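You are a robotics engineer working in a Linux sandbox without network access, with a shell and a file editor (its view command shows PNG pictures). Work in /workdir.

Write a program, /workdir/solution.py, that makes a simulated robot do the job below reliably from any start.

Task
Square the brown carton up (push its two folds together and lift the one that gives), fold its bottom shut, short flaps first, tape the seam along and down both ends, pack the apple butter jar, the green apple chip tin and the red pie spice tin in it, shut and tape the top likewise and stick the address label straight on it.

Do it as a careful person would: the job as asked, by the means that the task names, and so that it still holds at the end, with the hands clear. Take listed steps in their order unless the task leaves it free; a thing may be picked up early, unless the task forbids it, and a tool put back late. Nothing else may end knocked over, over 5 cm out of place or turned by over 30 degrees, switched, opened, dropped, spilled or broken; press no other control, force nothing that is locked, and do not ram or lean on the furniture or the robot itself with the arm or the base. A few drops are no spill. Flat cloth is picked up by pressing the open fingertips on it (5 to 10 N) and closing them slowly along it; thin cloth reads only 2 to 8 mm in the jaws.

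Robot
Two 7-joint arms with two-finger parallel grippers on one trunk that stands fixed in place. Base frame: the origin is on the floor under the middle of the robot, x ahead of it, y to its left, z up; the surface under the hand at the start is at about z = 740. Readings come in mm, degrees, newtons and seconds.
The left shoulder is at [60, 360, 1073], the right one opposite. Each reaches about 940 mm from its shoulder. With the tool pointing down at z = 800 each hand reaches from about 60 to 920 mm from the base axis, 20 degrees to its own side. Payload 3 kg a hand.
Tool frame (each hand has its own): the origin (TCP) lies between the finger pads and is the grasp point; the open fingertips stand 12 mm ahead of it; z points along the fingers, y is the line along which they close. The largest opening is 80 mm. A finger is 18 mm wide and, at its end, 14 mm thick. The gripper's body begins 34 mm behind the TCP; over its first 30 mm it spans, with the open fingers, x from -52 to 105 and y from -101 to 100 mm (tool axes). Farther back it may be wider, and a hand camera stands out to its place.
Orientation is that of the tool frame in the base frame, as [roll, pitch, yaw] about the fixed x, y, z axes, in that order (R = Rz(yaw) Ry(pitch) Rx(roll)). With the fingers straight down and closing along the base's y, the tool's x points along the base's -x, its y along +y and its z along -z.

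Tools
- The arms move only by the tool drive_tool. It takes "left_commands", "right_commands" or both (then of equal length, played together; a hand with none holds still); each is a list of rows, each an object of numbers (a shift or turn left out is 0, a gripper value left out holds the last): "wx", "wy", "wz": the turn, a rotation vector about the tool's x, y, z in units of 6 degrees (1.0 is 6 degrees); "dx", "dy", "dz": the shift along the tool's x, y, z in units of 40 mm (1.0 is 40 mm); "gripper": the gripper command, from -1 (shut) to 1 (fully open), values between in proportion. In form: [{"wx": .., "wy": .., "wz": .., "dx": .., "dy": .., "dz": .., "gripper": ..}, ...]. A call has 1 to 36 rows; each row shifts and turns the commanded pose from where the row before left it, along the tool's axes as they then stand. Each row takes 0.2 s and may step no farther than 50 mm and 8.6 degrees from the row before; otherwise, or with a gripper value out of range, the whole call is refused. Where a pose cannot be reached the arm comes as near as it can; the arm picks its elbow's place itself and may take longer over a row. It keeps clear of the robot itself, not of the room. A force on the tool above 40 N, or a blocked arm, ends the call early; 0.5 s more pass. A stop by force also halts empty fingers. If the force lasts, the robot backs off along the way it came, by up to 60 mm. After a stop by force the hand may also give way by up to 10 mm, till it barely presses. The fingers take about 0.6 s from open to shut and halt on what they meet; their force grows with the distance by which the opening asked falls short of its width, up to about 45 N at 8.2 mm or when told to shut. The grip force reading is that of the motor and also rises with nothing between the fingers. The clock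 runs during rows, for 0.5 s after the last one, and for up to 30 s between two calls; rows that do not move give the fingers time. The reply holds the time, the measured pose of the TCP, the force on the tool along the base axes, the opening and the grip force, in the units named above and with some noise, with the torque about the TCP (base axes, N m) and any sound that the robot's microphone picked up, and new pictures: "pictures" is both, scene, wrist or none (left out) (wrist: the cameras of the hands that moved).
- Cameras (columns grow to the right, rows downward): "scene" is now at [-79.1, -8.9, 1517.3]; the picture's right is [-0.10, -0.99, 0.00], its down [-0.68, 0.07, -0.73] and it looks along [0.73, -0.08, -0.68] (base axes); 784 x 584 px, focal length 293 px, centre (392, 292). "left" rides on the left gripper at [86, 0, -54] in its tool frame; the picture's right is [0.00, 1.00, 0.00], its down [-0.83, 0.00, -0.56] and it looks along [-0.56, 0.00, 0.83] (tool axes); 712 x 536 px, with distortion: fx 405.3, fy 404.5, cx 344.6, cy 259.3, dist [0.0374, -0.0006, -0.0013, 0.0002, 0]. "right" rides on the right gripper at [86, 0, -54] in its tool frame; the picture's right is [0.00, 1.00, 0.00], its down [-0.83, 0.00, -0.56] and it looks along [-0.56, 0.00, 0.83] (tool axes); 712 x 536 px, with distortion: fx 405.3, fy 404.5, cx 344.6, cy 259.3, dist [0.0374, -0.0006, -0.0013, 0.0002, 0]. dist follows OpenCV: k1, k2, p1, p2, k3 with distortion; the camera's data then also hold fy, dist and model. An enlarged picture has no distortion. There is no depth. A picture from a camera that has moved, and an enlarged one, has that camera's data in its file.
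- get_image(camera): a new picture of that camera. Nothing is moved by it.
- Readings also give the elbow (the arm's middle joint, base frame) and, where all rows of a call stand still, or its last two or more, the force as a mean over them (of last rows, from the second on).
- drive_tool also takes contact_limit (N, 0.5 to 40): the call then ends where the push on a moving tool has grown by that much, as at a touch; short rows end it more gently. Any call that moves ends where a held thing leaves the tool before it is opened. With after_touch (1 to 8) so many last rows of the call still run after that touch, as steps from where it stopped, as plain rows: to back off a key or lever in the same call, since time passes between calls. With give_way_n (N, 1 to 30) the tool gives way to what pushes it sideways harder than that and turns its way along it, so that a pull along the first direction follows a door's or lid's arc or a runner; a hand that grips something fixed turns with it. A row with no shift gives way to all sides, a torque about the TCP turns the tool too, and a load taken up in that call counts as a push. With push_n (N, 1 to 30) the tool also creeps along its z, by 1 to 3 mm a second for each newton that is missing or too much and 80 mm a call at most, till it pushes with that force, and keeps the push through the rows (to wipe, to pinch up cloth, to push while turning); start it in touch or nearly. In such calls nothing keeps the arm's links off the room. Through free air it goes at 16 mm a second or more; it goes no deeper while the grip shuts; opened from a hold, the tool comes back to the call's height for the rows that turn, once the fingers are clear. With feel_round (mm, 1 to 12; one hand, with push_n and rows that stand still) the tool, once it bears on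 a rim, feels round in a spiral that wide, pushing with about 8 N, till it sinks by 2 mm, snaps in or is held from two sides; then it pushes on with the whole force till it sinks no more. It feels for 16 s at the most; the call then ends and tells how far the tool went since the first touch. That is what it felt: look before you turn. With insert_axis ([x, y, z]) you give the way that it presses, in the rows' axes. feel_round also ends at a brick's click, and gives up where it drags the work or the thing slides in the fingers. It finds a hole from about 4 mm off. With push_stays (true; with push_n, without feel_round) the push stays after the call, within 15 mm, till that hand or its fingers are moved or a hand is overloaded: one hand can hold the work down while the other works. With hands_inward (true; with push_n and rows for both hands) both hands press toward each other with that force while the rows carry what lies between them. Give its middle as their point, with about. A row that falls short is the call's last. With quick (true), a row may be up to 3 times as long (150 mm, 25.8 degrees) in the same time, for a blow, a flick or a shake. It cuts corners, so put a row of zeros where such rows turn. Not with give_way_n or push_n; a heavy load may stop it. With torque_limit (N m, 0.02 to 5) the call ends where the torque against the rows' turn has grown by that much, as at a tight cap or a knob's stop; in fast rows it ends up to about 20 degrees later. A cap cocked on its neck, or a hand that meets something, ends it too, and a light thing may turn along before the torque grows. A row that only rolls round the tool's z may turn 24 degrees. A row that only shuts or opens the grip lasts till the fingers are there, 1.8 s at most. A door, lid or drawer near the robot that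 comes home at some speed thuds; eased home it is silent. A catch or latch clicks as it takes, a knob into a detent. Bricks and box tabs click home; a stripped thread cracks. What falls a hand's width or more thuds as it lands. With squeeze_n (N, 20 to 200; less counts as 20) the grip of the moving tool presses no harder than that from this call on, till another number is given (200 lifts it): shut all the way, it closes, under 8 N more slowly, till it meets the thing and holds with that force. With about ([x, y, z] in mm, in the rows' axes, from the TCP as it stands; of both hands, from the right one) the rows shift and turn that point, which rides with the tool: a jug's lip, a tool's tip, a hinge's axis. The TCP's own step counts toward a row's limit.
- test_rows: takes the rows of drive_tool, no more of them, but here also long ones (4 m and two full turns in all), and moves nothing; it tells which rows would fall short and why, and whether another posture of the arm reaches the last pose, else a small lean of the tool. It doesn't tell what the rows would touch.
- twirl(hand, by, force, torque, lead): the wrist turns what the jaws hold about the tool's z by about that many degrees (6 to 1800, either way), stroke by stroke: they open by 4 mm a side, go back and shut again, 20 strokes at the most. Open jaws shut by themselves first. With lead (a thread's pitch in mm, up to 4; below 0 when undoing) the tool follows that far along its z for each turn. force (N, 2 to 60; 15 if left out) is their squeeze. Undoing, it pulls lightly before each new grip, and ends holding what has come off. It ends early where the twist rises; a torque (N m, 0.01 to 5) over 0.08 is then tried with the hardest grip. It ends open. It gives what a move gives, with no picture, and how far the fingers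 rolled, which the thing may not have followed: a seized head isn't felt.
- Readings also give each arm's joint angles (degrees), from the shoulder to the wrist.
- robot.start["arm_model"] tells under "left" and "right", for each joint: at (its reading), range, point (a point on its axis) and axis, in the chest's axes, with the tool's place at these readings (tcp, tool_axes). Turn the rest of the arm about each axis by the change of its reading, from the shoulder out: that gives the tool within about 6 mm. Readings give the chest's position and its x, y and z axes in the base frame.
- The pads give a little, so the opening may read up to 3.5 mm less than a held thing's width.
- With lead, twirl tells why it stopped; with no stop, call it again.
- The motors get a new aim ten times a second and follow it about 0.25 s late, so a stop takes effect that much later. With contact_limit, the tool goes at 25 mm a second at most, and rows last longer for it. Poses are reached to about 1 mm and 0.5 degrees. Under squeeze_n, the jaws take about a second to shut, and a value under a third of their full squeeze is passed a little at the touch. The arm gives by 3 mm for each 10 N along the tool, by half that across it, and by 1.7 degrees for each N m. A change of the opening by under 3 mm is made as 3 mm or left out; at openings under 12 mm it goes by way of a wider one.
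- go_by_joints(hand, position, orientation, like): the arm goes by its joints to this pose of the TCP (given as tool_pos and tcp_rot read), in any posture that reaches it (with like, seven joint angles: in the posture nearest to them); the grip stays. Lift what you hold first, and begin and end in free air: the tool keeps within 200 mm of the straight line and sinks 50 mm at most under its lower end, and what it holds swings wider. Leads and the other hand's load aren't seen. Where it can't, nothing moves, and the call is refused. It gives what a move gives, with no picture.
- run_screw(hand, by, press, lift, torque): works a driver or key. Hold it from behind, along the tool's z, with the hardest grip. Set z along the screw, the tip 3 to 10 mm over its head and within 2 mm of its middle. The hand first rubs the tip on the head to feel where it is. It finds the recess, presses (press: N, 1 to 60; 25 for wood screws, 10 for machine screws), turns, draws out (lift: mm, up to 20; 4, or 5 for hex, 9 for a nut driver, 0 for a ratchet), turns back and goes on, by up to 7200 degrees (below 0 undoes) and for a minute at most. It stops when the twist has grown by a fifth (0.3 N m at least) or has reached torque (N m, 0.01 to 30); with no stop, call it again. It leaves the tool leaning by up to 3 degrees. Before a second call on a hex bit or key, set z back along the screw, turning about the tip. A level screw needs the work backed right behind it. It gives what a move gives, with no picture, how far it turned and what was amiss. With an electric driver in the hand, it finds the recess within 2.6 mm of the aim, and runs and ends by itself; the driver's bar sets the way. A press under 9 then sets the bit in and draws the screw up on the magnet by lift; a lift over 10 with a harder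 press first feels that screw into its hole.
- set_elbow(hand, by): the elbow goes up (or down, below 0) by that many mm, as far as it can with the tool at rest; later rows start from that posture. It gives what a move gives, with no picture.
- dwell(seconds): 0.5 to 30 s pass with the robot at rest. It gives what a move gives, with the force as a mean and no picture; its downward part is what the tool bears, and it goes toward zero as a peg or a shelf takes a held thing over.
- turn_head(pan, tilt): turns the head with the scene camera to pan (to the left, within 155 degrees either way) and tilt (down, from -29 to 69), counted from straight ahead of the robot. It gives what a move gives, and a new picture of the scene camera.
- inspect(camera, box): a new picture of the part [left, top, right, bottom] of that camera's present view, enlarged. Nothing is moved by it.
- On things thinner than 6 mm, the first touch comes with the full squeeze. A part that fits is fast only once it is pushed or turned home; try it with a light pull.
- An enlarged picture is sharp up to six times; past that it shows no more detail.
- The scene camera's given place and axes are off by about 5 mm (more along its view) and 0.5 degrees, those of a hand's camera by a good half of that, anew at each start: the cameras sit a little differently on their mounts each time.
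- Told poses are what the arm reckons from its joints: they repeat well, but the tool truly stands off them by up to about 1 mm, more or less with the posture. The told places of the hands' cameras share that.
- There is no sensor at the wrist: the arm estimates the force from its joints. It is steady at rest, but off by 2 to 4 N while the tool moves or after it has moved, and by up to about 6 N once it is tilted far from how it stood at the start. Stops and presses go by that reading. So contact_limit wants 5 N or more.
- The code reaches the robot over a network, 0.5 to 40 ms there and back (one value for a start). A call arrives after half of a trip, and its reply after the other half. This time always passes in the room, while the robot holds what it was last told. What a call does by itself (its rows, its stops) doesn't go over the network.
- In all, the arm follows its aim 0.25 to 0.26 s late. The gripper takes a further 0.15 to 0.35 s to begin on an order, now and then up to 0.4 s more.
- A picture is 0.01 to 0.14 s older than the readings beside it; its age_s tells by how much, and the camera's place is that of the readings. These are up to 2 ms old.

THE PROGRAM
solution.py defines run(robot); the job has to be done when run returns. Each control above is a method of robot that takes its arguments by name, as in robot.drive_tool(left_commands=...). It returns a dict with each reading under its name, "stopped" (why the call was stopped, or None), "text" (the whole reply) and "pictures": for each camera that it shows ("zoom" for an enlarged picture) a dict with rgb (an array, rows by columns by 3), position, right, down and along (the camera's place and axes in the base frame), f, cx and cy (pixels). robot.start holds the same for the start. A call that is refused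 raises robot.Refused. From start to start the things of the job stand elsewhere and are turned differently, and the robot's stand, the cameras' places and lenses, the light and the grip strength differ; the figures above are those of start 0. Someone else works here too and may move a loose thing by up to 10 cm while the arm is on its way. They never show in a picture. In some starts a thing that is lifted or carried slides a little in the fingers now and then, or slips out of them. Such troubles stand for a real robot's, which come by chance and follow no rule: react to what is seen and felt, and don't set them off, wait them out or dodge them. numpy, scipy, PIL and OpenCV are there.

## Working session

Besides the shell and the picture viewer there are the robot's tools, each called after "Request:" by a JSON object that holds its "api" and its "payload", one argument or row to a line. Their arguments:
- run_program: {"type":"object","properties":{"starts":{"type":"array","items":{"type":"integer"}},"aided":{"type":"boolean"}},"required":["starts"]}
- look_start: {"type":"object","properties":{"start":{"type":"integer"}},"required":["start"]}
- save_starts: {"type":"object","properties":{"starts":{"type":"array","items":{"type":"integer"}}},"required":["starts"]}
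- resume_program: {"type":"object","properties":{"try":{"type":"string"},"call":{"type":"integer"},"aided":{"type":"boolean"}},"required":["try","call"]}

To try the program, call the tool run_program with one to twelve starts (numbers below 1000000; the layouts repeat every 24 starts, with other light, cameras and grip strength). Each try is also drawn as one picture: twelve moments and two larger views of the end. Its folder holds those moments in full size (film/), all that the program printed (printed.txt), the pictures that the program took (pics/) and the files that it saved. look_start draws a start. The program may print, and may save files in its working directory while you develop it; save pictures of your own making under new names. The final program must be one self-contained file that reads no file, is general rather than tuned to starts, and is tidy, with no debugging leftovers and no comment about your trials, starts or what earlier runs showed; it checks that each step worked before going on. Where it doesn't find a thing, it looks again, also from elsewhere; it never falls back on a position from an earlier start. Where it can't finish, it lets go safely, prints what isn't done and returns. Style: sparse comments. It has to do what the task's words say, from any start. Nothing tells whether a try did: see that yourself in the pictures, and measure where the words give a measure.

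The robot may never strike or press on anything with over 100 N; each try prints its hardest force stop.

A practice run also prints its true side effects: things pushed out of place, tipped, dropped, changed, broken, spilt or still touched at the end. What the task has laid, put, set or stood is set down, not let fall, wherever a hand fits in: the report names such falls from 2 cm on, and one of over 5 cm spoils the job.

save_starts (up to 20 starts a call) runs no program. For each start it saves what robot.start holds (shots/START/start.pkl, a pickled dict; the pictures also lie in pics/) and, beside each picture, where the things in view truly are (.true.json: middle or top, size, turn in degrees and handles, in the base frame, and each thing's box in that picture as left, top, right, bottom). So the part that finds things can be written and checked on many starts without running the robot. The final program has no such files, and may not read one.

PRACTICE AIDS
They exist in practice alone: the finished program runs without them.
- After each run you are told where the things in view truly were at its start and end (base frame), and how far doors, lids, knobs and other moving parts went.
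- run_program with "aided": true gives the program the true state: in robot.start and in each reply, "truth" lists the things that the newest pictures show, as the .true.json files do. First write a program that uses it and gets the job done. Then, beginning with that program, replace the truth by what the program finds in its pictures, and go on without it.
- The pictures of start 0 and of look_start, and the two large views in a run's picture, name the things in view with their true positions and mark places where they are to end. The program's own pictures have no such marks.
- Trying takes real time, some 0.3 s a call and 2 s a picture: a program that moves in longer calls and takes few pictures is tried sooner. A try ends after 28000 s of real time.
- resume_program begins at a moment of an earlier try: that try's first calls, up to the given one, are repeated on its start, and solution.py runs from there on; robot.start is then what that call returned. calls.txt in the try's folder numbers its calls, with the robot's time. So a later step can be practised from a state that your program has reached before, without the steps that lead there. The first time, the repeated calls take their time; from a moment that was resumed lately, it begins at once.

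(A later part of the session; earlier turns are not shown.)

```bash
cd /workdir; cat src/e_sight.py src/f_job.py src/g_square.py
```

```text
# ---------------------------------------------------------------- looking

def camera_over(point, height, back, azimuth=180):
    """A hand pose whose camera is that far above the table and looks at the point from that azimuth."""
    return pose(level(point, TABLE + height - 54) + (back - 86) * heading(azimuth), down(azimuth))


class Eyes:
    def __init__(self, arms):
        self.arms = arms
        self.lenses = {'scene': Lens(6, 0.6), 'left': Lens(3, 0.35), 'right': Lens(3, 0.35)}
        self.wide = self.table = None

    def look(self, camera):
        return View(self.arms.robot.get_image(camera=camera)['pictures'][camera], self.lenses[camera])

    def zoom(self, points):
        """An enlarged picture from the head that takes in these points."""
        uv = self.wide.project(points)
        size = self.wide.size
        half = size * np.clip((np.ptp(uv, axis=0) / size).max(), 1 / 6, 1) / 2
        middle = np.clip((uv.min(0) + uv.max(0)) / 2, half, size - half)
        reply = self.arms.robot.inspect(camera='scene', box=[*(middle - half).tolist(), *(middle + half).tolist()])
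        return View(reply['pictures']['zoom'], self.lenses['scene'])

    def zoom_at(self, point, radius, height=0):
        return self.zoom(level(point) + block((-radius, radius), (-radius, radius), (0, height)))

    def zoom_across(self, right, left):
        return self.zoom(block((self.table.front - 20, self.table.front + 560), (right, left), (TABLE,)))

    def look_over(self, hand, point, height, back, azimuth=180):
        self.arms.go(hand, camera_over(point, height, back, azimuth), jaws=80, wait=2)
        return self.look(hand)

    def survey(self):
        """Finds the table and the flat carton, and uses the carton to true up all three cameras."""
        for pan, tilt in ((0, 45), (0, 52), (8, 40)):
            reply = self.arms.call('turn_head', pan=pan, tilt=tilt)
            self.wide = View(reply['pictures']['scene'], self.lenses['scene'])
            self.table = find_table(self.wide)
            place = find_flat_carton(self.wide, self.table)
            if place is not None:
                break
        else:
            raise Trouble('the flat carton is not to be seen')
        views = [self.zoom_at(place, 210)]
        around = Plan((self.table.front + 10, place[0] + 200), (place[1] - 350, place[1] + 350), TABLE, 8).points
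        for hand, side in (('left', 105), ('right', 255)):
            views += [self.look_over(hand, place, 360, 200, azimuth) for azimuth in (180, side)]
            views[-2].learn_grey(around.reshape(-1, 3))
            self.arms.home(hand)
        lenses = list(self.lenses.values())
        place, share = fit(flat_carton, place, views, 'card', (28, 14, 6, 3, 2, 2), lenses)
        if share < 0.7:
            for lens in lenses:
                lens.error = np.zeros(6)
            raise Trouble('the cameras do not agree on where the carton lies')
        self.table = find_table(self.wide)
        return place

    def search(self, name, finder, hand):
        """Looks for a thing with the head, and then from above with that hand."""
        table, side = self.table, 1 if hand == 'left' else -1
        self.arms.home()
        halves = [(-150, table.left), (table.left - 1300, 0)][::side]
        for half in halves:
            place = finder(self.zoom_across(*half), table)
            if place is not None:
                return place
        for y in (500, 250, 0):
            place = finder(self.look_over(hand, (min(table.front + 230, 760), side * y), 380, 230), table)
            if place is not None:
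                self.arms.home(hand)
                return place
        raise Trouble(f'the {name} is not to be seen')


# ---------------------------------------------------------------- the job's state

Site = namedtuple('Site', 'work flat shelf')


class Job:
    def __init__(self, robot):
        self.arms = Arms(robot)
        self.eyes = Eyes(self.arms)
        self.goods = {}  # those that stand on the table
        self.packed = {}
        self.box = self.gun = self.gun_home = self.label = self.site = self.lifted = None
        self.bottom_up = True

    def rim(self):
        """The height of the upper long flaps' hinges."""
        return TABLE + 2 * LONG_HINGE + (FLAP if self.bottom_up else CARD / 2) + 0.5

    def on_box(self, along, across, z):
        return level(self.box, z) + along * heading(self.box[2]) + across * heading(self.box[2] + 90)

    def attempt(self, step, *arguments, tries=3):
        """Repeats a step, which looks afresh each time, until it works."""
        for tries_left in reversed(range(tries)):
            try:
                return step(self, *arguments)
            except Trouble as trouble:
                if not tries_left:
                    raise
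                print(f'Trying again: {trouble}')
                self.arms.let_go()

    def locate_good(self, good):
        others = [(self.gun, 170)]
        self.goods[good] = self.eyes.search(good.name, lambda view, table: find_good(view, table, good, others), 'left')

    def locate_flat_carton(self):
        self.arms.home()
        place = find_flat_carton(self.eyes.zoom_at(self.box, 230), self.eyes.table)
        self.box = self.eyes.search('flat carton', find_flat_carton, 'left') if place is None else place

    def locate_box(self, name, shape, extra=(), doubt=(), above=0):
        """Fits the carton's place, and any extra parameters of its shape, near where it should be."""
        self.arms.home()
        views = [self.eyes.zoom_at(self.box, 150, 260)]
        options = dict(doubt=V(30, 30, 15, *doubt))
        for shifts in ([(0, 0)], [(x, y) for x in (-70, 0, 70) for y in (-70, 0, 70)]):
            starts = [V(*self.box + V(*shift, 0), *extra) for shift in shifts]
            found = best_fit(shape, starts, views[0], 'card', 0.62, reaches=(30, 20, 10, 5, 3, 2), **options)
            if found is not None:
                break
        else:
            raise Trouble(f'the carton is not seen {name}')
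        if above:
            views.append(self.eyes.look_over('left', found, above, 170, found[2] + 180))
            found, _ = fit(shape, found, views, 'card', (5, 3, 2), **options)
            self.arms.home('left')
        self.box = found[:3]
        return found[3:], views


def look_round(job):
    """Finds everything and picks the places to work at."""
    eyes = job.eyes
    job.arms.home()
    job.box = eyes.survey()
    job.gun = job.gun_home = eyes.search('tape gun', find_gun, 'right')
    job.label = eyes.search('address label', find_label, 'right')
    for good in GOODS:
        job.locate_good(good)
    feeder_side = feeder_outline(job.label)[:, 1].max()
    table = eyes.table
    free_to = table.front + 380 if table.leaflet is None else table.leaflet[:, 0].min()
    x = max(table.front + 90, min(610, free_to - 225))
    flat = V(x, max(40, feeder_side + 305), -90)
    # This turn of the seam leaves the taping arm the most room in its joints.
    work = V(x, max(10, feeder_side + 130), np.interp(x, (550, 610, 640), (8, 1, -3)))
    job.site = Site(work, flat, max(flat[1] + 335, job.box[1] + 250))


# ---------------------------------------------------------------- the jar and the tins

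HAND_POINTS = np.vstack([block((-9, 9), (-54, -40, 40, 54), (TIP,)), block((-9, 9), (-66, 66), (-9,)),
                         block((-28, 28), range(-102, 103, 17), (-37,)), block((-52,), (-20, 20), (-45,)),
                         block((50, 68, 86), (-13, 13), (-37,)), block((105,), (-13, 13), (-52,))])
FIRM, SHALLOW = 18, 2  # how far under a good's top the TCP holds it


def clasp(place, z, azimuth, tilt):
    """A hand pose with the camera toward the azimuth; a positive tilt raises the camera."""
    side = heading(azimuth)
    return pose(level(place, z), aim(sin(tilt) * side - cos(tilt) * Z, side))


def best_clasp(good, goods, tilts, depth):
    """The left hand's grasp that keeps clearest of the other goods and of its joints' limits, or None."""
    options = []
    for tilt in tilts:
        for azimuth in range(75, 256, 15):
            T = clasp(goods[good], TABLE + good.height - depth, azimuth, tilt)
            points = carry(T, HAND_POINTS)
            room = min([apart(p, place) - other.radius for other, place in goods.items() if other != good
                        for p in points[points[:, 2] < TABLE + other.height + 8]], default=50)
            margin = leeway('left', T, shifted(T, 110 * Z)) if room > 7 else -1
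            if margin > 5:
                options.append((min(room, 25) + min(margin, 25) - 0.3 * abs(tilt) - 0.04 * abs(azimuth - 180), tilt, T))
    return max(options, key=lambda option: option[0])[1:] if options else None


def packable(good, goods):
    return best_clasp(good, goods, [good.tilt], SHALLOW) is not None


def holds(arms, good):
    return abs(arms.opening('left') + 1.5 - 2 * good.lid_radius) < 6


def take_good(job, good, T):
    arms, top = job.arms, TABLE + good.height
    arms.go('left', [shifted(T, 130 * Z), pose(level(T[:3, 3], top + 50), T[:3, :3])], jaws=80)
    arms.go('left', pose(level(T[:3, 3], top + 26), T[:3, :3]), step=15, wait=2)
    place = best_fit(lambda p: lid(good, p), [T[:2, 3]], job.eyes.look('left'), good.colour, 0.4, reaches=(10, 5, 3))
    if place is None or apart(place, T[:3, 3]) > 10:
        raise Trouble(f'the {good.name} is not where it was')
    T = pose(level(place, T[2, 3]), T[:3, :3])
    if arms.go('left', T, step=10, wait=1, contact_limit=9):
        raise Trouble(f'the fingers struck the {good.name}')
    arms.grip('left', 0)
    if not holds(arms, good):
        raise Trouble(f'the fingers missed the {good.name}')
    return T


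def shelf_place(job, good):
    """A free place beside the working area from which this good, and those already there, can be packed."""
    table, shelf = job.eyes.table, job.site.shelf
    near = max(table.front + 50, 480)
    spots = block(np.arange(near, 810, 20), np.arange(shelf, table.left - 45, 20), (0,))[:, :2]
    for spot in sorted(spots, key=lambda p: p[0] + 0.7 * p[1]):
        goods = {**job.goods, good: spot}
        if all(apart(spot, place) > 95 for other, place in goods.items() if other != good):
            if all(packable(other, goods) for other in goods if other == good or shelved(job, other)):
                return spot
    raise Trouble(f'there is no room to put the {good.name} aside')


def shelved(job, good):
    return job.goods[good][1] > job.site.shelf - 8 and packable(good, job.goods)


def put_one_aside(job):
    arms = job.arms
    for good in GOODS:
        job.locate_good(good)
    for good in sorted(GOODS, key=lambda g: -g.tilt):
        grasp = None if shelved(job, good) else best_clasp(good, job.goods, (0, -15, -25, -35, -42), FIRM)
        if grasp is not None:
            break
    else:
        if all(shelved(job, good) for good in GOODS):
            return
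        raise Trouble('the goods stand so that the hand cannot take them')
    tilt, T = grasp
    spot = shelf_place(job, good)
    release = best_clasp(good, {**job.goods, good: spot}, [tilt], FIRM)
    if release is None:
        raise Trouble(f'the {good.name} cannot be set down aside')
    T, U = take_good(job, good, T), release[1]
    arms.go('left', [shifted(T, 92 * Z), shifted(U, 92 * Z), shifted(U, 22 * Z)], step=28)
    if not holds(arms, good):
        raise Trouble(f'the {good.name} slipped out of the fingers')
    arms.go('left', U, step=5, wait=1, contact_limit=7)
    arms.grip('left', 80)
    arms.go('left', shifted(U, 110 * Z), step=25)
    job.goods[good] = spot


def make_room(job):
    for _ in range(6):
        if all(shelved(job, good) for good in GOODS):
            return
        job.attempt(put_one_aside)
    raise Trouble('the goods are still in the way')


# ---------------------------------------------------------------- squaring the carton up

def slide_carton(job):
    """Draws the flat carton, with two fingertips on it, to where both hands get at its folds."""
    arms, goal = job.arms, job.site.flat
    for _ in range(5):
        job.locate_flat_carton()
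        turn = np.clip(wrap(goal[2] - job.box[2]), -110, 110)
        if apart(job.box, goal) < 12 and abs(turn) < 5:
            return
        T = pose(level(job.box, TABLE + 25), down(180 - turn / 2))
        arms.go('left', [shifted(T, 120 * Z), shifted(T, 12 * Z)], jaws=80)
        arms.go('left', shifted(T, -3 * Z), step=4)
        arms.go('left', [], wait=4, push_n=12)
        arms.sync('left')
        T = arms.aimed['left']
        way = [T] * 3 + [pose(V(T[0, 3], goal[1], T[2, 3]), T[:3, :3]), pose(level(goal, T[2, 3]), down(180 + turn / 2))]
        arms.go('left', way, step=12, turn=4, push_n=12)
        arms.sync('left')
        arms.go('left', shifted(arms.aimed['left'], 120 * Z), wait=2)
        arms.sync('left')
        job.box = V(*goal[:2], job.box[2] + turn)
    raise Trouble('the flat carton does not follow the fingers')


class Folds:
    """Hand poses at the lying carton: u runs along the wall on the table, from its middle to the right."""
    LEFT_TIP, OPENING = V(-9, 0, TIP), 36

    def __init__(self, arms, place, corner):
        self.arms, self.right = arms, heading(place[2])
        self.ahead = np.cross(Z, self.right)
        self.origin = level(place) - 70 * cos(corner) * self.right

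    def left_at(self, u, z, lean=0):
        R = aim(rot(self.ahead, -lean) @ -Z, -self.right)
        return pose(self.origin + u * self.right + z * Z - R @ self.LEFT_TIP, R)

    def right_tip(self, finger):
        return V(0, finger * self.OPENING / 2, TIP)

    def right_at(self, u, z, lean=20, finger=-1):
        R = aim(rot(self.ahead, lean) @ -Z, -self.ahead)
        return pose(self.origin + u * self.right + z * Z - R @ self.right_tip(finger), R)

    def where(self, hand, tip):
        p = carry(self.arms.pose(hand), tip) - self.origin
        return p @ self.right, p[2]

    def squeeze(self):
        return (self.arms.force('right') - self.arms.force('left')) @ self.right / 2


def open_carton(job, height):
    """Pushes the folds together, the right one at that height, and lifts it; the right hand stays on it."""
    arms = job.arms
    folds = Folds(arms, job.box, 2)

    def beside(inward):
        return folds.left_at(inward - 114, 1.5), folds.right_at(254 - inward, height)

    def tips():
        return folds.where('left', folds.LEFT_TIP)[0], folds.where('right', folds.right_tip(-1))[0]

    def follow(legs, **options):
        """Each leg: the corner's angle, the fingers' preload, the left end's rise and the left hand's lean."""
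        lefts = [folds.left_at(left + 140 * (1 - cos(corner)) - 4 * sin(corner) + 200 * (1 - cos(rise)) + preload,
                               1.5 + 200 * sin(rise), lean) for corner, preload, rise, lean in legs]
        rights = [folds.right_at(right - preload, 140 * sin(corner) + 1) for corner, preload, _, _ in legs]
        arms.move(lefts, rights, **options)

    arms.move(folds.left_at(-114, 130), folds.right_at(254, 130), jaws={'left': 45, 'right': folds.OPENING})
    arms.move(folds.left_at(-114, 35), folds.right_at(254, 40), step=30)
    if arms.move(*beside(0), step=8, wait=2, contact_limit=12):
        raise Trouble('a finger struck the flat carton')
    idle, inward = folds.squeeze(), 12
    while True:
        arms.move(*beside(inward), step=3, wait=2)
        if folds.squeeze() - idle > 29:
            break
        inward += min(8, (32 - folds.squeeze() + idle) * 0.42)
        if inward > 42:
            arms.move(*beside(0), step=5)
            raise Trouble('the folds do not push back')
    left, right = tips()
    give = (inward - 114 - left + right - 254 + inward) / 2
    follow([(6, give, 0, 0), (10, give, 0, 0), (14, give * 0.8, 0, 0), (20, give * 0.45, 0, 0)], step=5, wait=1)
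    if right - left - np.ptp(tips()) < 4.2:
        arms.move(*[[near, far] for near, far in zip(beside(14), beside(0))], step=5)
        raise Trouble('the fold does not give')
    follow([(30, 4, 0, 0), (40, 2, 0, 0), (48, 1, 0, 0), (54, 1, 2, 14), (62, 1, 4, 27), (72, 0, 7, 38),
            (80, 0, 7, 40), (88, 0, 7, 40)], step=7, turn=4)
    T = arms.aimed['right']
    arms.go('right', [T] * 4 + [shifted(T, -15 * folds.right)], step=4, push_n=17, push_stays=True)
    T = arms.aimed['left']
    arms.go('left', [shifted(T, -15 * folds.right), shifted(T, 20 * Z - 45 * folds.right)], step=8)
    arms.go('left', [shifted(T, 130 * Z - 110 * folds.right), HOME['left']])
    return folds


def overbend(job, folds, seconds):
    """Leans the walls well past upright and holds them there, since card springs back."""
    arms, tip = job.arms, folds.right_tip(1)
    arms.go('right', shifted(arms.aimed['right'], -25 * folds.right), step=5, push_n=14)
    foot = folds.where('right', tip)[0] - 140 * cos(104)

    def on_corner(corner, dz, lean=4):
        return folds.right_at(foot + 140 * cos(corner), 140 * sin(corner) + dz, lean, 1)

    arms.go('right', [on_corner(110, 5, 14), on_corner(117, 4, 8), on_corner(125, 4), on_corner(133, 4)], step=7)
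    arms.go('right', [], wait=8, push_n=9, push_stays=True)
    arms.call('dwell', seconds=seconds)
    u, z = folds.where('right', tip)
    foot, dz = u - 140 * cos(135), z - 140 * sin(135)
    arms.go('right', [on_corner(corner, dz - 2) for corner in (128, 120, 112, 105, 97, 90)] + [on_corner(90, dz + 12)], step=7)
    arms.go('right', [on_corner(90, dz + 90), HOME['right']], wait=2)
    arms.sync()
    job.box = V(*(folds.origin + (foot - 100) * folds.right)[:2], job.box[2])


def locate_lying(job, corner=90):
    (corner,), _ = job.locate_box('opened up', lambda p: lying_carton(p[:3], p[3]), (corner,), (20,))
    return corner


def square_up(job, heights):
    slide_carton(job)
    overbend(job, open_carton(job, next(heights)), 28)
    corner = locate_lying(job)
    if abs(corner - 90) > 8:
        raise Trouble(f'the carton stands at {corner:.0f} degrees, not square')


def hang_by_flap(job, hinge, way):
    """Pinches a level flap whose hinge lies along `way` from the hand, lifts the carton and lets it hang."""
    arms = job.arms
    R = aim(cos(20) * way - sin(20) * Z, np.cross(Z, way))
    T = pose(hinge - 47 * R[:, 2], R)
    arms.go('left', [shifted(T, 70 * Z - 70 * R[:, 2]), shifted(T, -55 * R[:, 2])], jaws=78)
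    arms.go('left', T, step=15)
    if not 1 < arms.grip('left', 0, wait=3) < 7:
        raise Trouble('the fingers missed the flap')
    return T


def stand_bottom_up(job):
    arms, work = job.arms, job.site.work
    corner = locate_lying(job)
    right = heading(job.box[2])
    ahead = np.cross(Z, right)
    T = hang_by_flap(job, level(job.box, TABLE + 145) + 70 * cos(corner) * right - LONG_HINGE * ahead, ahead)
    hanging = pose(level(job.box, TABLE + 290), down(90))
    U = pose(level(work, TABLE + 223) + HALF_WIDTH * heading(work[2] + 90), down(work[2] + 180))
    arms.go('left', [shifted(T, 50 * Z), between(shifted(T, 130 * Z), hanging, 0.5), hanging, shifted(U, 45 * Z)], step=25, turn=6)
    arms.go('left', U, step=8, wait=2)
    arms.grip('left', 30)
    arms.go('left', shifted(U, 60 * Z), step=15)
    job.box = work.copy()
    locate_standing(job, OPEN)
```

```bash
cd /workdir; cat src/h_close.py src/i_tape.py
```

```text
# ---------------------------------------------------------------- folding the flaps

def locate_standing(job, flaps, close=False):
    """Flaps are counted far, left, near, right. Returns their angles."""
    def shape(p):
        return standing_carton(p[:3], p[3:7], p[7], job.bottom_up)

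    above = job.rim() - TABLE + 290 if close else 0
    found, views = job.locate_box('standing', shape, (*flaps, 90), (6, 6, 6, 6, 4), above)
    return found[:4], views


def touching(R, point, normal):
    """The pose with axes R whose fingertips touch, at point, a face with that outward normal."""
    return pose(point - R @ V(9 * np.clip(-5 * R[:, 0] @ normal, -1, 1), 0, TIP), R)


def preload(angle):
    return np.interp(angle, (0, 30), (3, 1))


def fold_short(job, hand):
    """Shut fingertips follow a short flap's edge past level: the left hand the near one, the right the far one."""
    arms, sign = job.arms, 1 if hand == 'left' else -1
    inward, side = sign * heading(job.box[2]), sign * heading(job.box[2] + 90)
    hinge = job.on_box(-sign * HALF_LENGTH, sign * 27, job.rim() - 4)
    most = 108 if job.bottom_up else 104

    def edge(angle, dz):
        lean = 0 if hand == 'left' else np.interp(angle, (20, 65), (20, 0))
        R = aim(-cos(lean) * Z - sin(lean) * side, side)
        tip = hinge + (70 * sin(angle) - 4) * inward + (70 * cos(angle) + 1.75 * sin(angle) + dz) * Z + 9 * side
        return pose(tip - R @ V(9, 0, TIP), R)

    arms.go(hand, [edge(0, 70), edge(0, 14)], jaws=0, step=30)
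    arms.go(hand, edge(0, -3), step=7, wait=1)
    arms.go(hand, [edge(a, -preload(a)) for a in range(5, 31, 5)], step=6)
    arms.go(hand, [edge(a, -1) for a in np.linspace(40, most, 8)], step=10, wait=3)
    arms.go(hand, [edge(a, 2) for a in np.linspace(most, 50, 5)] + [edge(50, 15)], step=14)
    arms.go(hand, [edge(50, 110), HOME[hand]])


def long_edge(job, hand, angle, dz):
    """Shut fingertips on the edge of the long flap on that hand's side."""
    inward = heading(job.box[2] + (-90 if hand == 'left' else 90))
    tilt = np.interp(angle, (0, 50), (28, 42))
    R = aim(sin(tilt) * inward - cos(tilt) * Z, -inward)
    along, outer = sin(angle) * inward + cos(angle) * Z, sin(angle) * Z - cos(angle) * inward
    edge = level(job.box, job.rim()) - HALF_WIDTH * inward + 70 * along + (1.75 + 9 * max(0, sin(angle + tilt - 90))) * outer
    return pose(edge + dz * Z - TIP * R[:, 2], R)


def long_arc(job, hand, first, last, steps):
    return [long_edge(job, hand, a, -preload(a)) for a in np.linspace(first, last, steps)]


def leave_long(job, hand):
    arms = job.arms
    arms.go(hand, [long_edge(job, hand, a, 3) for a in np.linspace(90, 35, 5)] + [long_edge(job, hand, 35, 40)], step=14)
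    arms.go(hand, [long_edge(job, hand, 20, 100), HOME[hand]])


def fold_right_long(job, start):
    """The left hand keeps both short flaps down until the long one is over them."""
    arms, left = job.arms, heading(job.box[2] + 90)

    def hold(dz):
        return pose(job.on_box(0, 33, job.rim() - 4 + TIP + dz), down(job.box[2] + 90))

    over = long_edge(job, 'right', start, 20)
    arms.move([hold(150), hold(55)], [shifted(over, 70 * Z - 60 * left), over], jaws={'left': 80, 'right': 0}, step=30)
    arms.go('left', hold(1), step=8, wait=1)
    arms.go('right', long_arc(job, 'right', start, start, 1), step=7, wait=2)
    arms.go('right', long_arc(job, 'right', start + 5, 35, 8), step=7)
    arms.go('left', [hold(30), shifted(hold(90), 4 * left), shifted(hold(170), 60 * left), HOME['left']], step=30)
    arms.go('right', long_arc(job, 'right', 45, 91, 6), step=9, wait=3)
    leave_long(job, 'right')


def fold_left_long(job, start):
    arms = job.arms
    arms.go('left', [long_edge(job, 'left', start, 80), long_edge(job, 'left', start, 14)], jaws=0, step=30)
    arms.go('left', long_arc(job, 'left', start, start, 1), step=7, wait=1)
    arms.go('left', long_arc(job, 'left', start + 5, 30, 7) + long_arc(job, 'left', 40, 91, 6), step=9, wait=3)
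    leave_long(job, 'left')


def fold_flaps(job):
    start = -4 if job.bottom_up else -15
    lean = 0 if job.bottom_up else -11
    locate_standing(job, (0, lean, 0, lean), close=True)
    fold_short(job, 'left')
    locate_standing(job, (0, lean, 56, lean), close=True)
    fold_short(job, 'right')
    locate_standing(job, (56, lean, 56, lean), close=True)
    fold_right_long(job, start)
    locate_standing(job, (60, lean, 60, 47), close=True)
    fold_left_long(job, start)
    locate_standing(job, (60, 47, 60, 47), close=True)


# ---------------------------------------------------------------- taping

# The hand in the gun's frame. So tilted, the camera's housing backs the handle against the roll's weight.
GUN_GRIP = pose((-40, -18.4, 4), aim(V(sin(17), 0, -cos(17)), -X))
GUN_SLIDING_GRIP = pose((-45, -18.4, 13), aim(-Z, -X))
ROLLER = V(141.5, -51.9, -1)


def locate_gun(job):
    job.gun = job.eyes.search('tape gun', find_gun, 'right')
    T = gun_frame(job.gun) @ GUN_GRIP
    job.arms.go('right', shifted(T, 110 * Z - 25 * heading(job.gun[2])), jaws=50, wait=2)
    place = best_fit(gun_red_parts, [job.gun], job.eyes.look('right'), 'red', 0.6, reaches=(10, 5, 3, 2))
    if place is None:
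        raise Trouble('the tape gun is not where it was')
    job.gun = place


def grip_gun(job, grip):
    arms, T = job.arms, gun_frame(job.gun) @ grip
    arms.go('right', shifted(T, 42 * Z), jaws=50, step=25)
    if arms.go('right', T, step=10, wait=1, contact_limit=12):
        raise Trouble('the fingers struck the tape gun')
    if not 16 < arms.grip('right', 0) < 26:
        raise Trouble('the fingers missed the tape gun')
    return T


def slide_gun(job, to):
    arms, T = job.arms, grip_gun(job, GUN_SLIDING_GRIP)
    U = gun_frame(to) @ GUN_SLIDING_GRIP
    arms.go('right', [shifted(T, 1.5 * Z), shifted(U, 1.5 * Z), U], step=12, wait=1)
    arms.grip('right', 50, wait=1)
    arms.go('right', shifted(U, 45 * Z), step=20)
    job.gun = to


def room_for_gun(job):
    """The nearest place for the gun where the hand that holds it keeps clear of the label feeder."""
    outline = cv2.convexHull(np.vstack([feeder_outline(job.label), *label_sheet(job.label)])[:, :2].astype(np.float32))
    for shift in range(0, 90, 5):
        place = job.gun - shift * heading(job.gun[2] + 90)
        points = carry(gun_frame(place) @ GUN_GRIP, HAND_POINTS)
        if all(cv2.pointPolygonTest(outline, tuple(p[:2]), True) < -14 for p in points[points[:, 2] < LABEL_Z + 30]):
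            break
    return place


def take_gun(job):
    locate_gun(job)
    place = room_for_gun(job)
    if apart(place, job.gun) > 7:
        slide_gun(job, place)
        locate_gun(job)
    T = grip_gun(job, GUN_GRIP)
    job.arms.go('right', shifted(T, 120 * Z), step=15, wait=2)


def put_gun_down(job):
    arms, T = job.arms, gun_frame(job.gun) @ GUN_GRIP
    arms.go('right', [shifted(T, 280 * Z), shifted(T, 25 * Z)], step=30, turn=6)
    arms.go('right', shifted(T, 0.5 * Z), step=5, wait=2, contact_limit=9)
    arms.grip('right', 50, wait=1)
    arms.go('right', shifted(T, 100 * Z), step=25)


def return_gun(job):
    locate_gun(job)
    if apart(job.gun, job.gun_home) > 15:
        slide_gun(job, job.gun_home)
    job.arms.home()


def roller_at(job, along, z, lean):
    """The hand's pose for the gun with its roller there on the seam, its handle leaning away from the robot."""
    ahead = heading(job.box[2])
    nose, roll_side = -cos(lean) * Z - sin(lean) * ahead, cos(lean) * ahead - sin(lean) * Z
    R = np.column_stack([nose, roll_side, np.cross(nose, roll_side)])
    return pose(job.on_box(along, 0, z) - R @ ROLLER, R) @ GUN_GRIP


def hold_flaps(job):
    def hold(dz):
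        return pose(job.on_box(-75, 0, job.rim() + 2 + TIP + dz), down(job.box[2] + 180))

    job.arms.go('left', [hold(110), hold(60)], jaws=70, step=30)
    job.arms.go('left', hold(-6), step=8, wait=2)


def hold_from_the_side(job):
    """Once tape holds the far half of the seam, the left hand makes way for the gun."""
    arms, top = job.arms, job.rim() + 1.75
    ahead, left = heading(job.box[2]), heading(job.box[2] + 90)

    def side(dz):
        return touching(aim(-left - Z, left), job.on_box(10, 48, top + dz), Z)

    T = arms.aimed['left']
    arms.go('left', shifted(T, 25 * Z), step=8)
    arms.go('left', [shifted(T, 40 * Z + 60 * left - 20 * ahead), shifted(T, 60 * Z + 160 * left - 20 * ahead),
                     shifted(side(60), 110 * left), side(25)], jaws=60)
    arms.go('left', side(-6), step=8, wait=2)


def run_tape(job):
    """Up the far wall, along the seam and down the near wall, where a tilt of the gun cuts the tape."""
    arms, top = job.arms, job.rim() + 1.75

    def at(along, dz, lean):
        return roller_at(job, along, top + dz, lean)

    arms.go('right', [shifted(arms.aimed['right'], 200 * Z), at(145, 50, 5)], step=30, turn=6)
    arms.go('right', at(135, -55, 5), step=20, wait=2)
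    arms.go('right', at(110, -55, 5), step=5, wait=2)
    arms.go('right', [at(110, -20, 5)] + [at(103.75 + 7 * cos(a), 9 * sin(a), 5 + a / 9) for a in (0, 30, 60, 90)], step=6)
    arms.go('right', at(20, 9, 15), step=8, wait=1)
    hold_from_the_side(job)
    arms.go('right', at(-97, 9, 15), step=10)
    arms.go('right', [at(-100 - 10.5 * sin(a), 9 * cos(a), 15 - a * 77 / 90) for a in range(0, 91, 15)], step=12, turn=5)
    arms.go('right', at(-110.5, -69, -62), step=8, wait=1)
    # The deeper the cut, the longer the end, but the sooner the roll strikes the carton's edge.
    for depth, lean in ((69, -42), (67, -39), (64, -37), (60, -35), (55, -33), (48, -30)):
        arms.go('right', at(-112, -depth, lean), turn=3, wait=1)
        if 'snap' in arms.last['text']:
            break
    arms.go('right', [at(-135, -depth, lean), at(-135, 40, -15)], step=15, turn=4)
    T = arms.aimed['left']
    arms.go('left', [shifted(T, 30 * Z), shifted(T, 80 * Z + 80 * heading(job.box[2] + 90)), HOME['left']], step=30)
    arms.go('right', at(-60, 90, 5), step=30, turn=6)


def taped_share(job, view, stations):
    """At how many of the stations (along, z) the middle of the carton differs in colour from its sides."""
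    def colours(across):
        points = np.array([[job.on_box(along, b, z) for b in across] for along, z in stations])
        return np.log(np.median(sample(view.rgb, view.project(points)), axis=1) + 10)

    sides = (colours(range(-55, -36, 2)) + colours(range(37, 56, 2))) / 2
    contrast = np.linalg.norm(colours(range(-12, 13, 2)) - sides, axis=1)
    log('     contrast', (contrast * 100).round().astype(int))
    return (contrast > 0.1).mean()


def tape_holds(job):
    """Whether tape is seen along the seam and down both ends."""
    _, (view,) = locate_standing(job, SHUT)
    top, wall = job.rim() + 1.75, HALF_LENGTH + CARD / 2
    seam = taped_share(job, view, [(along, top) for along in range(-90, 91, 10)])
    near = taped_share(job, view, [(-wall, top - depth) for depth in range(10, 70, 3)])
    job.arms.go('left', pose(job.on_box(40, 120, top + 120), down(job.box[2] + 100)), jaws=80)
    view = job.eyes.look_over('left', job.on_box(wall, 0, 0), top - TABLE + 110, 75, job.box[2] + 15)
    far = taped_share(job, view, [(wall, top - depth) for depth in range(10, 70, 3)])
    job.arms.go('left', pose(job.on_box(40, 120, top + 120), down(job.box[2] + 100)))
    return seam, near, far


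def tape_seam(job):
    job.attempt(take_gun)
    hold_flaps(job)
    run_tape(job)
    put_gun_down(job)
    log(tape_holds(job))
```

```bash
cd /workdir; cat src/j_pack.py src/k_label.py dev/log.py dev/stages.py; cat lib.py
```

```text
# ---------------------------------------------------------------- turning over and packing

def tip_on_end(job):
    """Two level hands take the carton by its long walls and turn it a quarter, its bottom going away."""
    locate_standing(job, SHUT)
    arms, start = job.arms, job.box.copy()
    ahead, left = heading(start[2]), heading(start[2] + 90)
    back, up = 62, 150
    reach = HALF_LENGTH + CARD / 2 + back
    end = level(job.site.work) + 60 * ahead + 90 * Y

    def hands(legs, off):
        """Each leg: the angle turned, the height of the grip and how far it has come to the end."""
        grip = level(start) - back * ahead
        return [[pose(grip + t * (end - grip) + z * Z + side * (85.5 + off) * left, rot(left, angle - 20) @ aim(-side * left, Z))
                 for angle, z, t in legs] for side in (1, -1)]

    arms.move(*hands([(0, 240, 0)], 55), jaws={'left': 34, 'right': 34})
    arms.move(*hands([(0, up, 0)], 16), step=25)
    arms.move(*hands([(0, up, 0)], -4), step=5, wait=2)
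    way = [(a, up * cos(a) + reach * sin(a) + 14, a / 90) for a in range(0, 91, 10)]
    arms.move(*hands(way, -4), step=15, turn=6)
    arms.move(*hands([(90, reach - 1, 1)], -4), step=4, wait=1)
    arms.move(*hands([(90, reach - 1, 1)], 10), step=5)
    arms.move(*hands([(90, reach + 50, 1)], 30), step=25)
    job.box = V(*(end + (LONG_HINGE + FLAP - up) * ahead)[:2], start[2])


def stand_upright(job):
    arms, work = job.arms, job.site.work
    job.locate_box('on its end', carton_on_end)
    ahead = heading(job.box[2])
    T = hang_by_flap(job, level(job.box, TABLE + 2 * HALF_LENGTH + CARD / 2) - SHORT_HINGE * ahead, ahead)
    hanging = pose(level(job.box, TABLE + 270), down(job.box[2] + 90))
    U = pose(level(work, TABLE + 150) + HALF_LENGTH * heading(work[2]), down(work[2] + 90))
    arms.go('left', [shifted(T, 50 * Z), between(shifted(T, 90 * Z), hanging, 0.5), hanging, shifted(U, 45 * Z)], step=25, turn=6)
    arms.go('left', U, step=8, wait=2)
    arms.grip('left', 30)
    arms.go('left', shifted(U, 60 * Z), step=15)
    job.box, job.bottom_up = work.copy(), False
    locate_standing(job, OPEN, close=True)


def spread_long_flaps(job):
    """Bends them outward, so that the hand's body can come down to the rim."""
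    def at(hand, angle, off=0, up=0):
        inward = heading(job.box[2] + (-90 if hand == 'left' else 90))
        along, inner = sin(angle) * inward + cos(angle) * Z, cos(angle) * inward - sin(angle) * Z
        point = level(job.box, job.rim() + up) - HALF_WIDTH * inward + 48 * along + (1.75 + off) * inner
        return touching(aim(sin(20) * inward - cos(20) * Z, -inward), point, inner)

    arms = job.arms
    arms.move(*[[at(h, 0, -30, 120), at(h, 0, 16, 50)] for h in HANDS], jaws={'left': 60, 'right': 60})
    arms.move(*[[at(h, 0, 16)] + [at(h, a) for a in range(-10, -101, -15)] for h in HANDS], step=10, wait=2)
    arms.move(*[[at(h, -70), at(h, -45, 5), at(h, -45, 5, 100), HOME[h]] for h in HANDS], step=25)


def erect_long_flaps(job):
    """Pushes them just past upright; they spring back to lean out a little, clear of the short flaps."""
    def at(hand, angle, off=0, up=0):
        inward = heading(job.box[2] + (-90 if hand == 'left' else 90))
        along, outer = sin(angle) * inward + cos(angle) * Z, sin(angle) * Z - cos(angle) * inward
        R = aim(sin(22) * inward - cos(22) * Z, -inward)
        point = level(job.box, job.rim() + up) - (HALF_WIDTH + off) * inward + 52 * along + 1.75 * outer
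        return pose(point - R @ V(-9, 0, TIP), R)

    arms = job.arms
    arms.move(*[[at(h, -50, 35, 100), at(h, -50, 35)] for h in HANDS], jaws={'left': 60, 'right': 60}, step=30)
    arms.move(*[[at(h, a) for a in np.linspace(-50, 7, 6)] for h in HANDS], step=12, wait=2)
    arms.move(*[[at(h, -38), at(h, -38, 20, 100), HOME[h]] for h in HANDS], step=25)


def goods_inside(job):
    """The goods seen in the open carton, each with its place along it."""
    view = job.eyes.look_over('left', job.box, 350, 100, job.box[2] + 180)
    inside = {}
    for good in GOODS:
        plan = Plan((job.box[0] - 100, job.box[0] + 100), (job.box[1] - 70, job.box[1] + 70), TABLE + good.height)
        for blob in plan.blobs(plan.tone(view, good.colour) > 0.5, 500, 14)[:1]:
            place, share = fit(lambda p: placed(pose(6 * Z), lid(good, p)), blob.mean(0), [view], good.colour)
            inside[good] = level((place if share > 0.5 else blob.mean(0)) - job.box[:2], 0) @ heading(job.box[2])
    log('     inside', {g.colour: round(a, 1) for g, a in inside.items()})
    return inside


def pack_good(job, good):
    """The jar goes to the far end, the green tin to the near one and the small red tin between them."""
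    arms = job.arms
    locate_standing(job, (0, -48, 0, -48))
    inside = goods_inside(job) if job.lifted == good else job.packed
    if good not in inside:
        job.locate_good(good)
        grasp = best_clasp(good, job.goods, [good.tilt], SHALLOW)
        if grasp is None:
            raise Trouble(f'the hand cannot get at the {good.name}')
        T = take_good(job, good, grasp[1])
        job.lifted = good
        lower_into_box(job, good, T, np.mean(list(inside.values())) if len(inside) == 2 else good.along)
        inside = goods_inside(job)
    if good not in inside:
        raise Trouble(f'the {good.name} is not seen in the carton')
    job.packed = inside
    del job.goods[good]


def lower_into_box(job, good, T, along):
    """Goes as deep as the hand's body lets it, which comes to lie on the spread flaps."""
    arms, width = job.arms, job.arms.opening('left')
    z = job.rim() + 2 - 37 * cos(good.tilt) + 22 * abs(sin(good.tilt))
    high = job.rim() + FLAP + good.height + 15
    arms.go('left', pose(level(T[:3, 3], high), T[:3, :3]), step=25)
    for across in (0, 12, -12):
        U = clasp(job.on_box(along, across, 0), z, job.box[2] + 180, good.tilt)
        arms.go('left', [pose(level(U[:3, 3], max(z + 62, arms.aimed['left'][2, 3])), U[:3, :3]), shifted(U, 62 * Z)], step=25, wait=1)
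        if not holds(arms, good):
            raise Trouble(f'the {good.name} slipped out of the fingers')
        if not arms.go('left', U, step=5, wait=1, contact_limit=14) or arms.pose('left')[2, 3] < z + 12:
            break
        arms.go('left', shifted(U, 62 * Z), step=15)
    else:
        raise Trouble(f'there is no room for the {good.name} in the carton')
    arms.grip('left', width + 12)
    arms.go('left', pose(level(U[:3, 3], high), U[:3, :3]), step=25)


# ---------------------------------------------------------------- the label

LABEL_POSTURE = (-40, 30, 55, 144, -140, 45, 40)


def pinch_at(tip, azimuth, pitch):
    """The right hand with one finger over the other, their tips at that point."""
    R = aim(cos(pitch) * heading(azimuth) - sin(pitch) * Z, heading(azimuth - 90))
    return pose(tip - TIP * R[:, 2], R)


def take_label(job):
    """Pinches the end that stands out from the feeder and peels the label back off its liner."""
    arms, eyes = job.arms, job.eyes
    job.label = eyes.search('address label', find_label, 'right')
    view = eyes.look_over('right', job.label, 270, 110, job.label[2] + 180)
    place = best_fit(label_sheet, [job.label], view, 'white', 0.6, reaches=(8, 4, 2))
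    if place is None:
        raise Trouble('the address label is not where it was')
    ahead = heading(place[2])
    tip = level(place, LABEL_Z) - 41 * ahead

    def at(along, dz):
        return pinch_at(tip + along * ahead + dz * Z, place[2], 42)

    arms.swing('right', at(-60, 130), LABEL_POSTURE)
    arms.go('right', [at(-60, 130), at(-45, 0)], jaws=40, step=25)
    arms.go('right', at(0, 0), step=8, wait=1)
    eyes.look('right')
    arms.go('right', at(0, 7), jaws=0, step=2, wait=3)
    peel = [at(8 + n - (8 + n) * cos(45), (8 + n) * sin(45)) for n in (10, 40, 80, 120, 150)]
    arms.go('right', peel, step=8, wait=2)
    eyes.look('right')


def stick_label(job):
    """Lets the hanging end land first and lays the rest down from there."""
    arms, azimuth = job.arms, job.box[2]
    far_end = job.on_box(52, -29, job.rim() + 2)

    def at(along, dz):
        return pinch_at(far_end + along * heading(azimuth) + dz * Z, azimuth, 40)

    arms.go('right', [shifted(arms.aimed['right'], 50 * Z), at(-57, 130), at(-57, 88)], step=25, wait=3)
    arms.go('right', [at(-57, 76), at(-68, 66), at(-80, 47), at(-89, 28), at(-93, 19)], step=4, wait=1)
    arms.grip('right', 20, wait=3)
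    arms.go('right', [at(-105, 21), at(-125, 24)], step=3, wait=1)
    arms.go('right', at(-140, 70), step=10)


def press_label(job):
    arms = job.arms
    locate_standing(job, SHUT, close=True)
    for along in (38, 13, -13, -38):
        T = pose(job.on_box(along, -29, job.rim() + 2 + TIP), down(job.box[2] + 180))
        arms.go('left', shifted(T, 14 * Z), jaws=30, step=25)
        arms.go('left', shifted(T, -3 * Z), step=5, wait=2)
        arms.go('left', shifted(T, 14 * Z), step=8)
    locate_standing(job, SHUT, close=True)


# ---- dev logging
import json as _json, traceback as _tb
np.set_printoptions(precision=1, suppress=True, linewidth=200)
SEEN = {}
LOG = open('log.txt', 'w')
def log(*a): print(*a, file=LOG, flush=True)
def both(*a): print(*a); log(*a)
class Spy:
    def __init__(self, robot): self.r, self.n, self.start, self.t = robot, 0, robot.start, 0
    def __getattr__(self, name):
        def f(**kw):
            r = getattr(self.r, name)(**kw); self.n += 1; self.t = r.get('time_s', self.t)
            T = {t['name']: t for t in r.get('truth', [])}
            who = [f'{x.name}:{x.lineno}' for x in _tb.extract_stack()[:-1] if x.name not in ('call', 'move', 'go', 'grip', 'look', 'zoom', 'zoom_at', 'attempt', 'run', '<module>', '_run_code', '_run_module_as_main', 'run_path', '_run_module_code')][-2:]
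            s = f'{self.n + BASE} [{self.t:.1f}] {name[:5]} ' + '>'.join(who)
            if name in ('inspect', 'get_image'):
                SEEN.clear(); SEEN.update(T)
                c = T.get('brown carton')
                s += ' ' + ' '.join(f"{n[13:].replace(' flap','').replace('bottom','B').replace('top','T')}={v['now']}" for n, v in sorted(T.items()) if 'now' in v and abs(v['now']) > .9 and 'back wall' not in n) + (f" {c['centre']} {c['yaw']} {c['tilt']}" if c else '')
            elif name != 'test_rows':
                for h in HANDS:
                    if h + '_commands' in kw or kw.get('hand') == h or name == 'dwell':
                        s += f" |{h[0]} p" + ','.join(f'{v:.1f}' for v in r[h+'_tool_pos']) + ' F' + ','.join(f'{v:.1f}' for v in r[h+'_force']) + f" o{r[h+'_opening']:.1f} g{r[h+'_grasp_force']:.0f} q" + ','.join(f'{v:.0f}' for v in r[h+'_joint angles'])
                if r['stopped']: s += f" STOP {r['stopped']}"
                s += ' ' + ' '.join(l[:170] for l in r['text'].split('\n') if not l.startswith(('time_s','left_','right_','left joints','right joints','chest','head','stops so far','stopped in','hardest')))
            log(s)
            return r
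        return f
def dump(job, name, n):
    d = dict(lenses={k: (l.grey.tolist(), l.error.tolist()) for k, l in job.eyes.lenses.items()},
             table=[float(job.eyes.table.front), float(job.eyes.table.left), None if job.eyes.table.leaflet is None else job.eyes.table.leaflet.tolist()],
             goods={g.name: list(map(float, p)) for g, p in job.goods.items()}, site=[job.site.work.tolist(), job.site.flat.tolist(), float(job.site.shelf)],
             call=n, stage=name, bottom_up=job.bottom_up, **{k: getattr(job, k).tolist() for k in ('box', 'gun', 'gun_home', 'label')})
    _json.dump(d, open(f'state_{name}.json', 'w'))
def restore(job, d):
    for k, (g, e) in d['lenses'].items(): job.eyes.lenses[k].grey, job.eyes.lenses[k].error = V(*g), V(*e)
    t = d['table']; job.eyes.table = Table(t[0], t[1], None if t[2] is None else np.array(t[2]))
    job.goods = {g: V(*d['goods'][g.name]) for g in GOODS if g.name in d['goods']}
    job.site = Site(V(*d['site'][0]), V(*d['site'][1]), d['site'][2])
    for k in ('box', 'gun', 'gun_home', 'label'): setattr(job, k, V(*d.get(k, d['gun'])))
    job.bottom_up = d.get('bottom_up', True)
    job.eyes.wide = job.eyes.look('scene')
_locate_box = Job.locate_box
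def _logged_box(self, name, *a, **k):
    r = _locate_box(self, name, *a, **k); log('      box', name, self.box, r[0]); return r
Job.locate_box = _logged_box
def run_stages(robot, stages, state=None, last=None):
    spy = Spy(robot); job = Job(spy)
    if state:
        restore(job, state); stages = stages[[n for n, _ in stages].index(state['stage']) + 1:]
    for name, f in stages:
        try: f(job)
        except Trouble as t:
            both(f'FAILED {name} at call {spy.n + BASE}: {t}'); log(_tb.format_exc()); return job
        dump(job, name, spy.n + BASE); log(f'== {name} done, call {spy.n + BASE}, t={spy.t:.0f} box {job.box}')
        if name == last: break
    both(f'done to {name}, call {spy.n + BASE}')
    return job
def _label(job):
    locate_standing(job, SHUT, close=True); job.attempt(take_label); stick_label(job)
STAGES = [('look', lambda j: j.attempt(look_round)), ('room', make_room), ('square', lambda j: j.attempt(square_up, iter((9, 10.5, 8)))),
          ('stand', stand_bottom_up), ('fold1', fold_flaps), ('tape1', tape_seam), ('tip', tip_on_end), ('upright', stand_upright),
          ('spread', spread_long_flaps), ('pack', lambda j: [j.attempt(pack_good, g) for g in GOODS]), ('erect', erect_long_flaps),
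          ('fold2', fold_flaps), ('tape2', tape_seam), ('gunback', return_gun), ('label', _label), ('press', press_label)]
import glob, json, os, sys, time, pickle
for f in sorted(glob.glob('/workdir/src/[a-y]_*.py')): exec(compile(open(f).read(), f, 'exec'))
import tools
np.set_printoptions(precision=1, suppress=True, linewidth=200)
def draw(view, solids, img=None, col=(0,255,255)):
    img = np.clip(view.rgb,0,255).astype(np.uint8) if img is None else img
    for s in solids:
        h = cv2.convexHull(view.project(s).astype(np.float32))
        cv2.polylines(img, [np.round(h*16).astype(np.int32)], True, col, 1, cv2.LINE_AA, 4)
    return img
def show(view, colour, solids, reach=4, k=2, tone=False):
    t=view.tone(colour); o=Outline(view,t,solids,reach); uv=o.points(np.vstack(solids))
    img=(np.dstack([t]*3)*200 if tone else np.clip(view.rgb,0,255)).astype(np.uint8)
    img=cv2.resize(img,None,fx=k,fy=k,interpolation=cv2.INTER_LINEAR)
    for a,b,keep in zip(uv,o.edge,o.keep):
        if keep:
            cv2.circle(img,tuple(((a+.5)*k).astype(int)),1,(0,255,255),-1); cv2.circle(img,tuple(((b+.5)*k).astype(int)),1,(255,0,0),-1)
    lo=np.maximum(uv.min(0)-25,0).astype(int)*k; hi=(uv.max(0)+25).astype(int)*k
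    return img[lo[1]:hi[1],lo[0]:hi[0]]
def sheet(ims,cols,w,name='v/a.png'):
    ims=[cv2.resize(a,(w,int(a.shape[0]*w/a.shape[1])),interpolation=cv2.INTER_AREA) for a in ims]
    rows=[]
    for i in range(0,len(ims),cols):
        r=ims[i:i+cols]; h=max(a.shape[0] for a in r); row=np.zeros((h,w*cols,3),np.uint8)
        for j,a in enumerate(r): row[:a.shape[0],j*w:(j+1)*w]=a
        rows.append(row)
    tools.save('/workdir/'+name,np.vstack(rows))
def true_things(i):
    T={}
    for f in glob.glob(f'/workdir/shots/{i%24}/pics/*.true.json'):
        for t in json.load(open(f))['things']: T[t['name']]=t
    return T
def true_flat(i):
    T=true_things(i)
    if 'brown carton' in T: c=T['brown carton']; return V(*(V(*c['centre'])+70*heading(c['yaw']))[:2],c['yaw'])
    c=T['brown carton inside']; y=c['yaw']; p=V(*c.get('centre',c.get('top')))+45*heading(y+90)+70*heading(y); return V(p[0],p[1],y)
def pics(d,kind): return [tools.load(f) for f in sorted(glob.glob(f'/workdir/{d}/pics/*_{kind}.png')) if not os.path.basename(f).startswith('000')]
```

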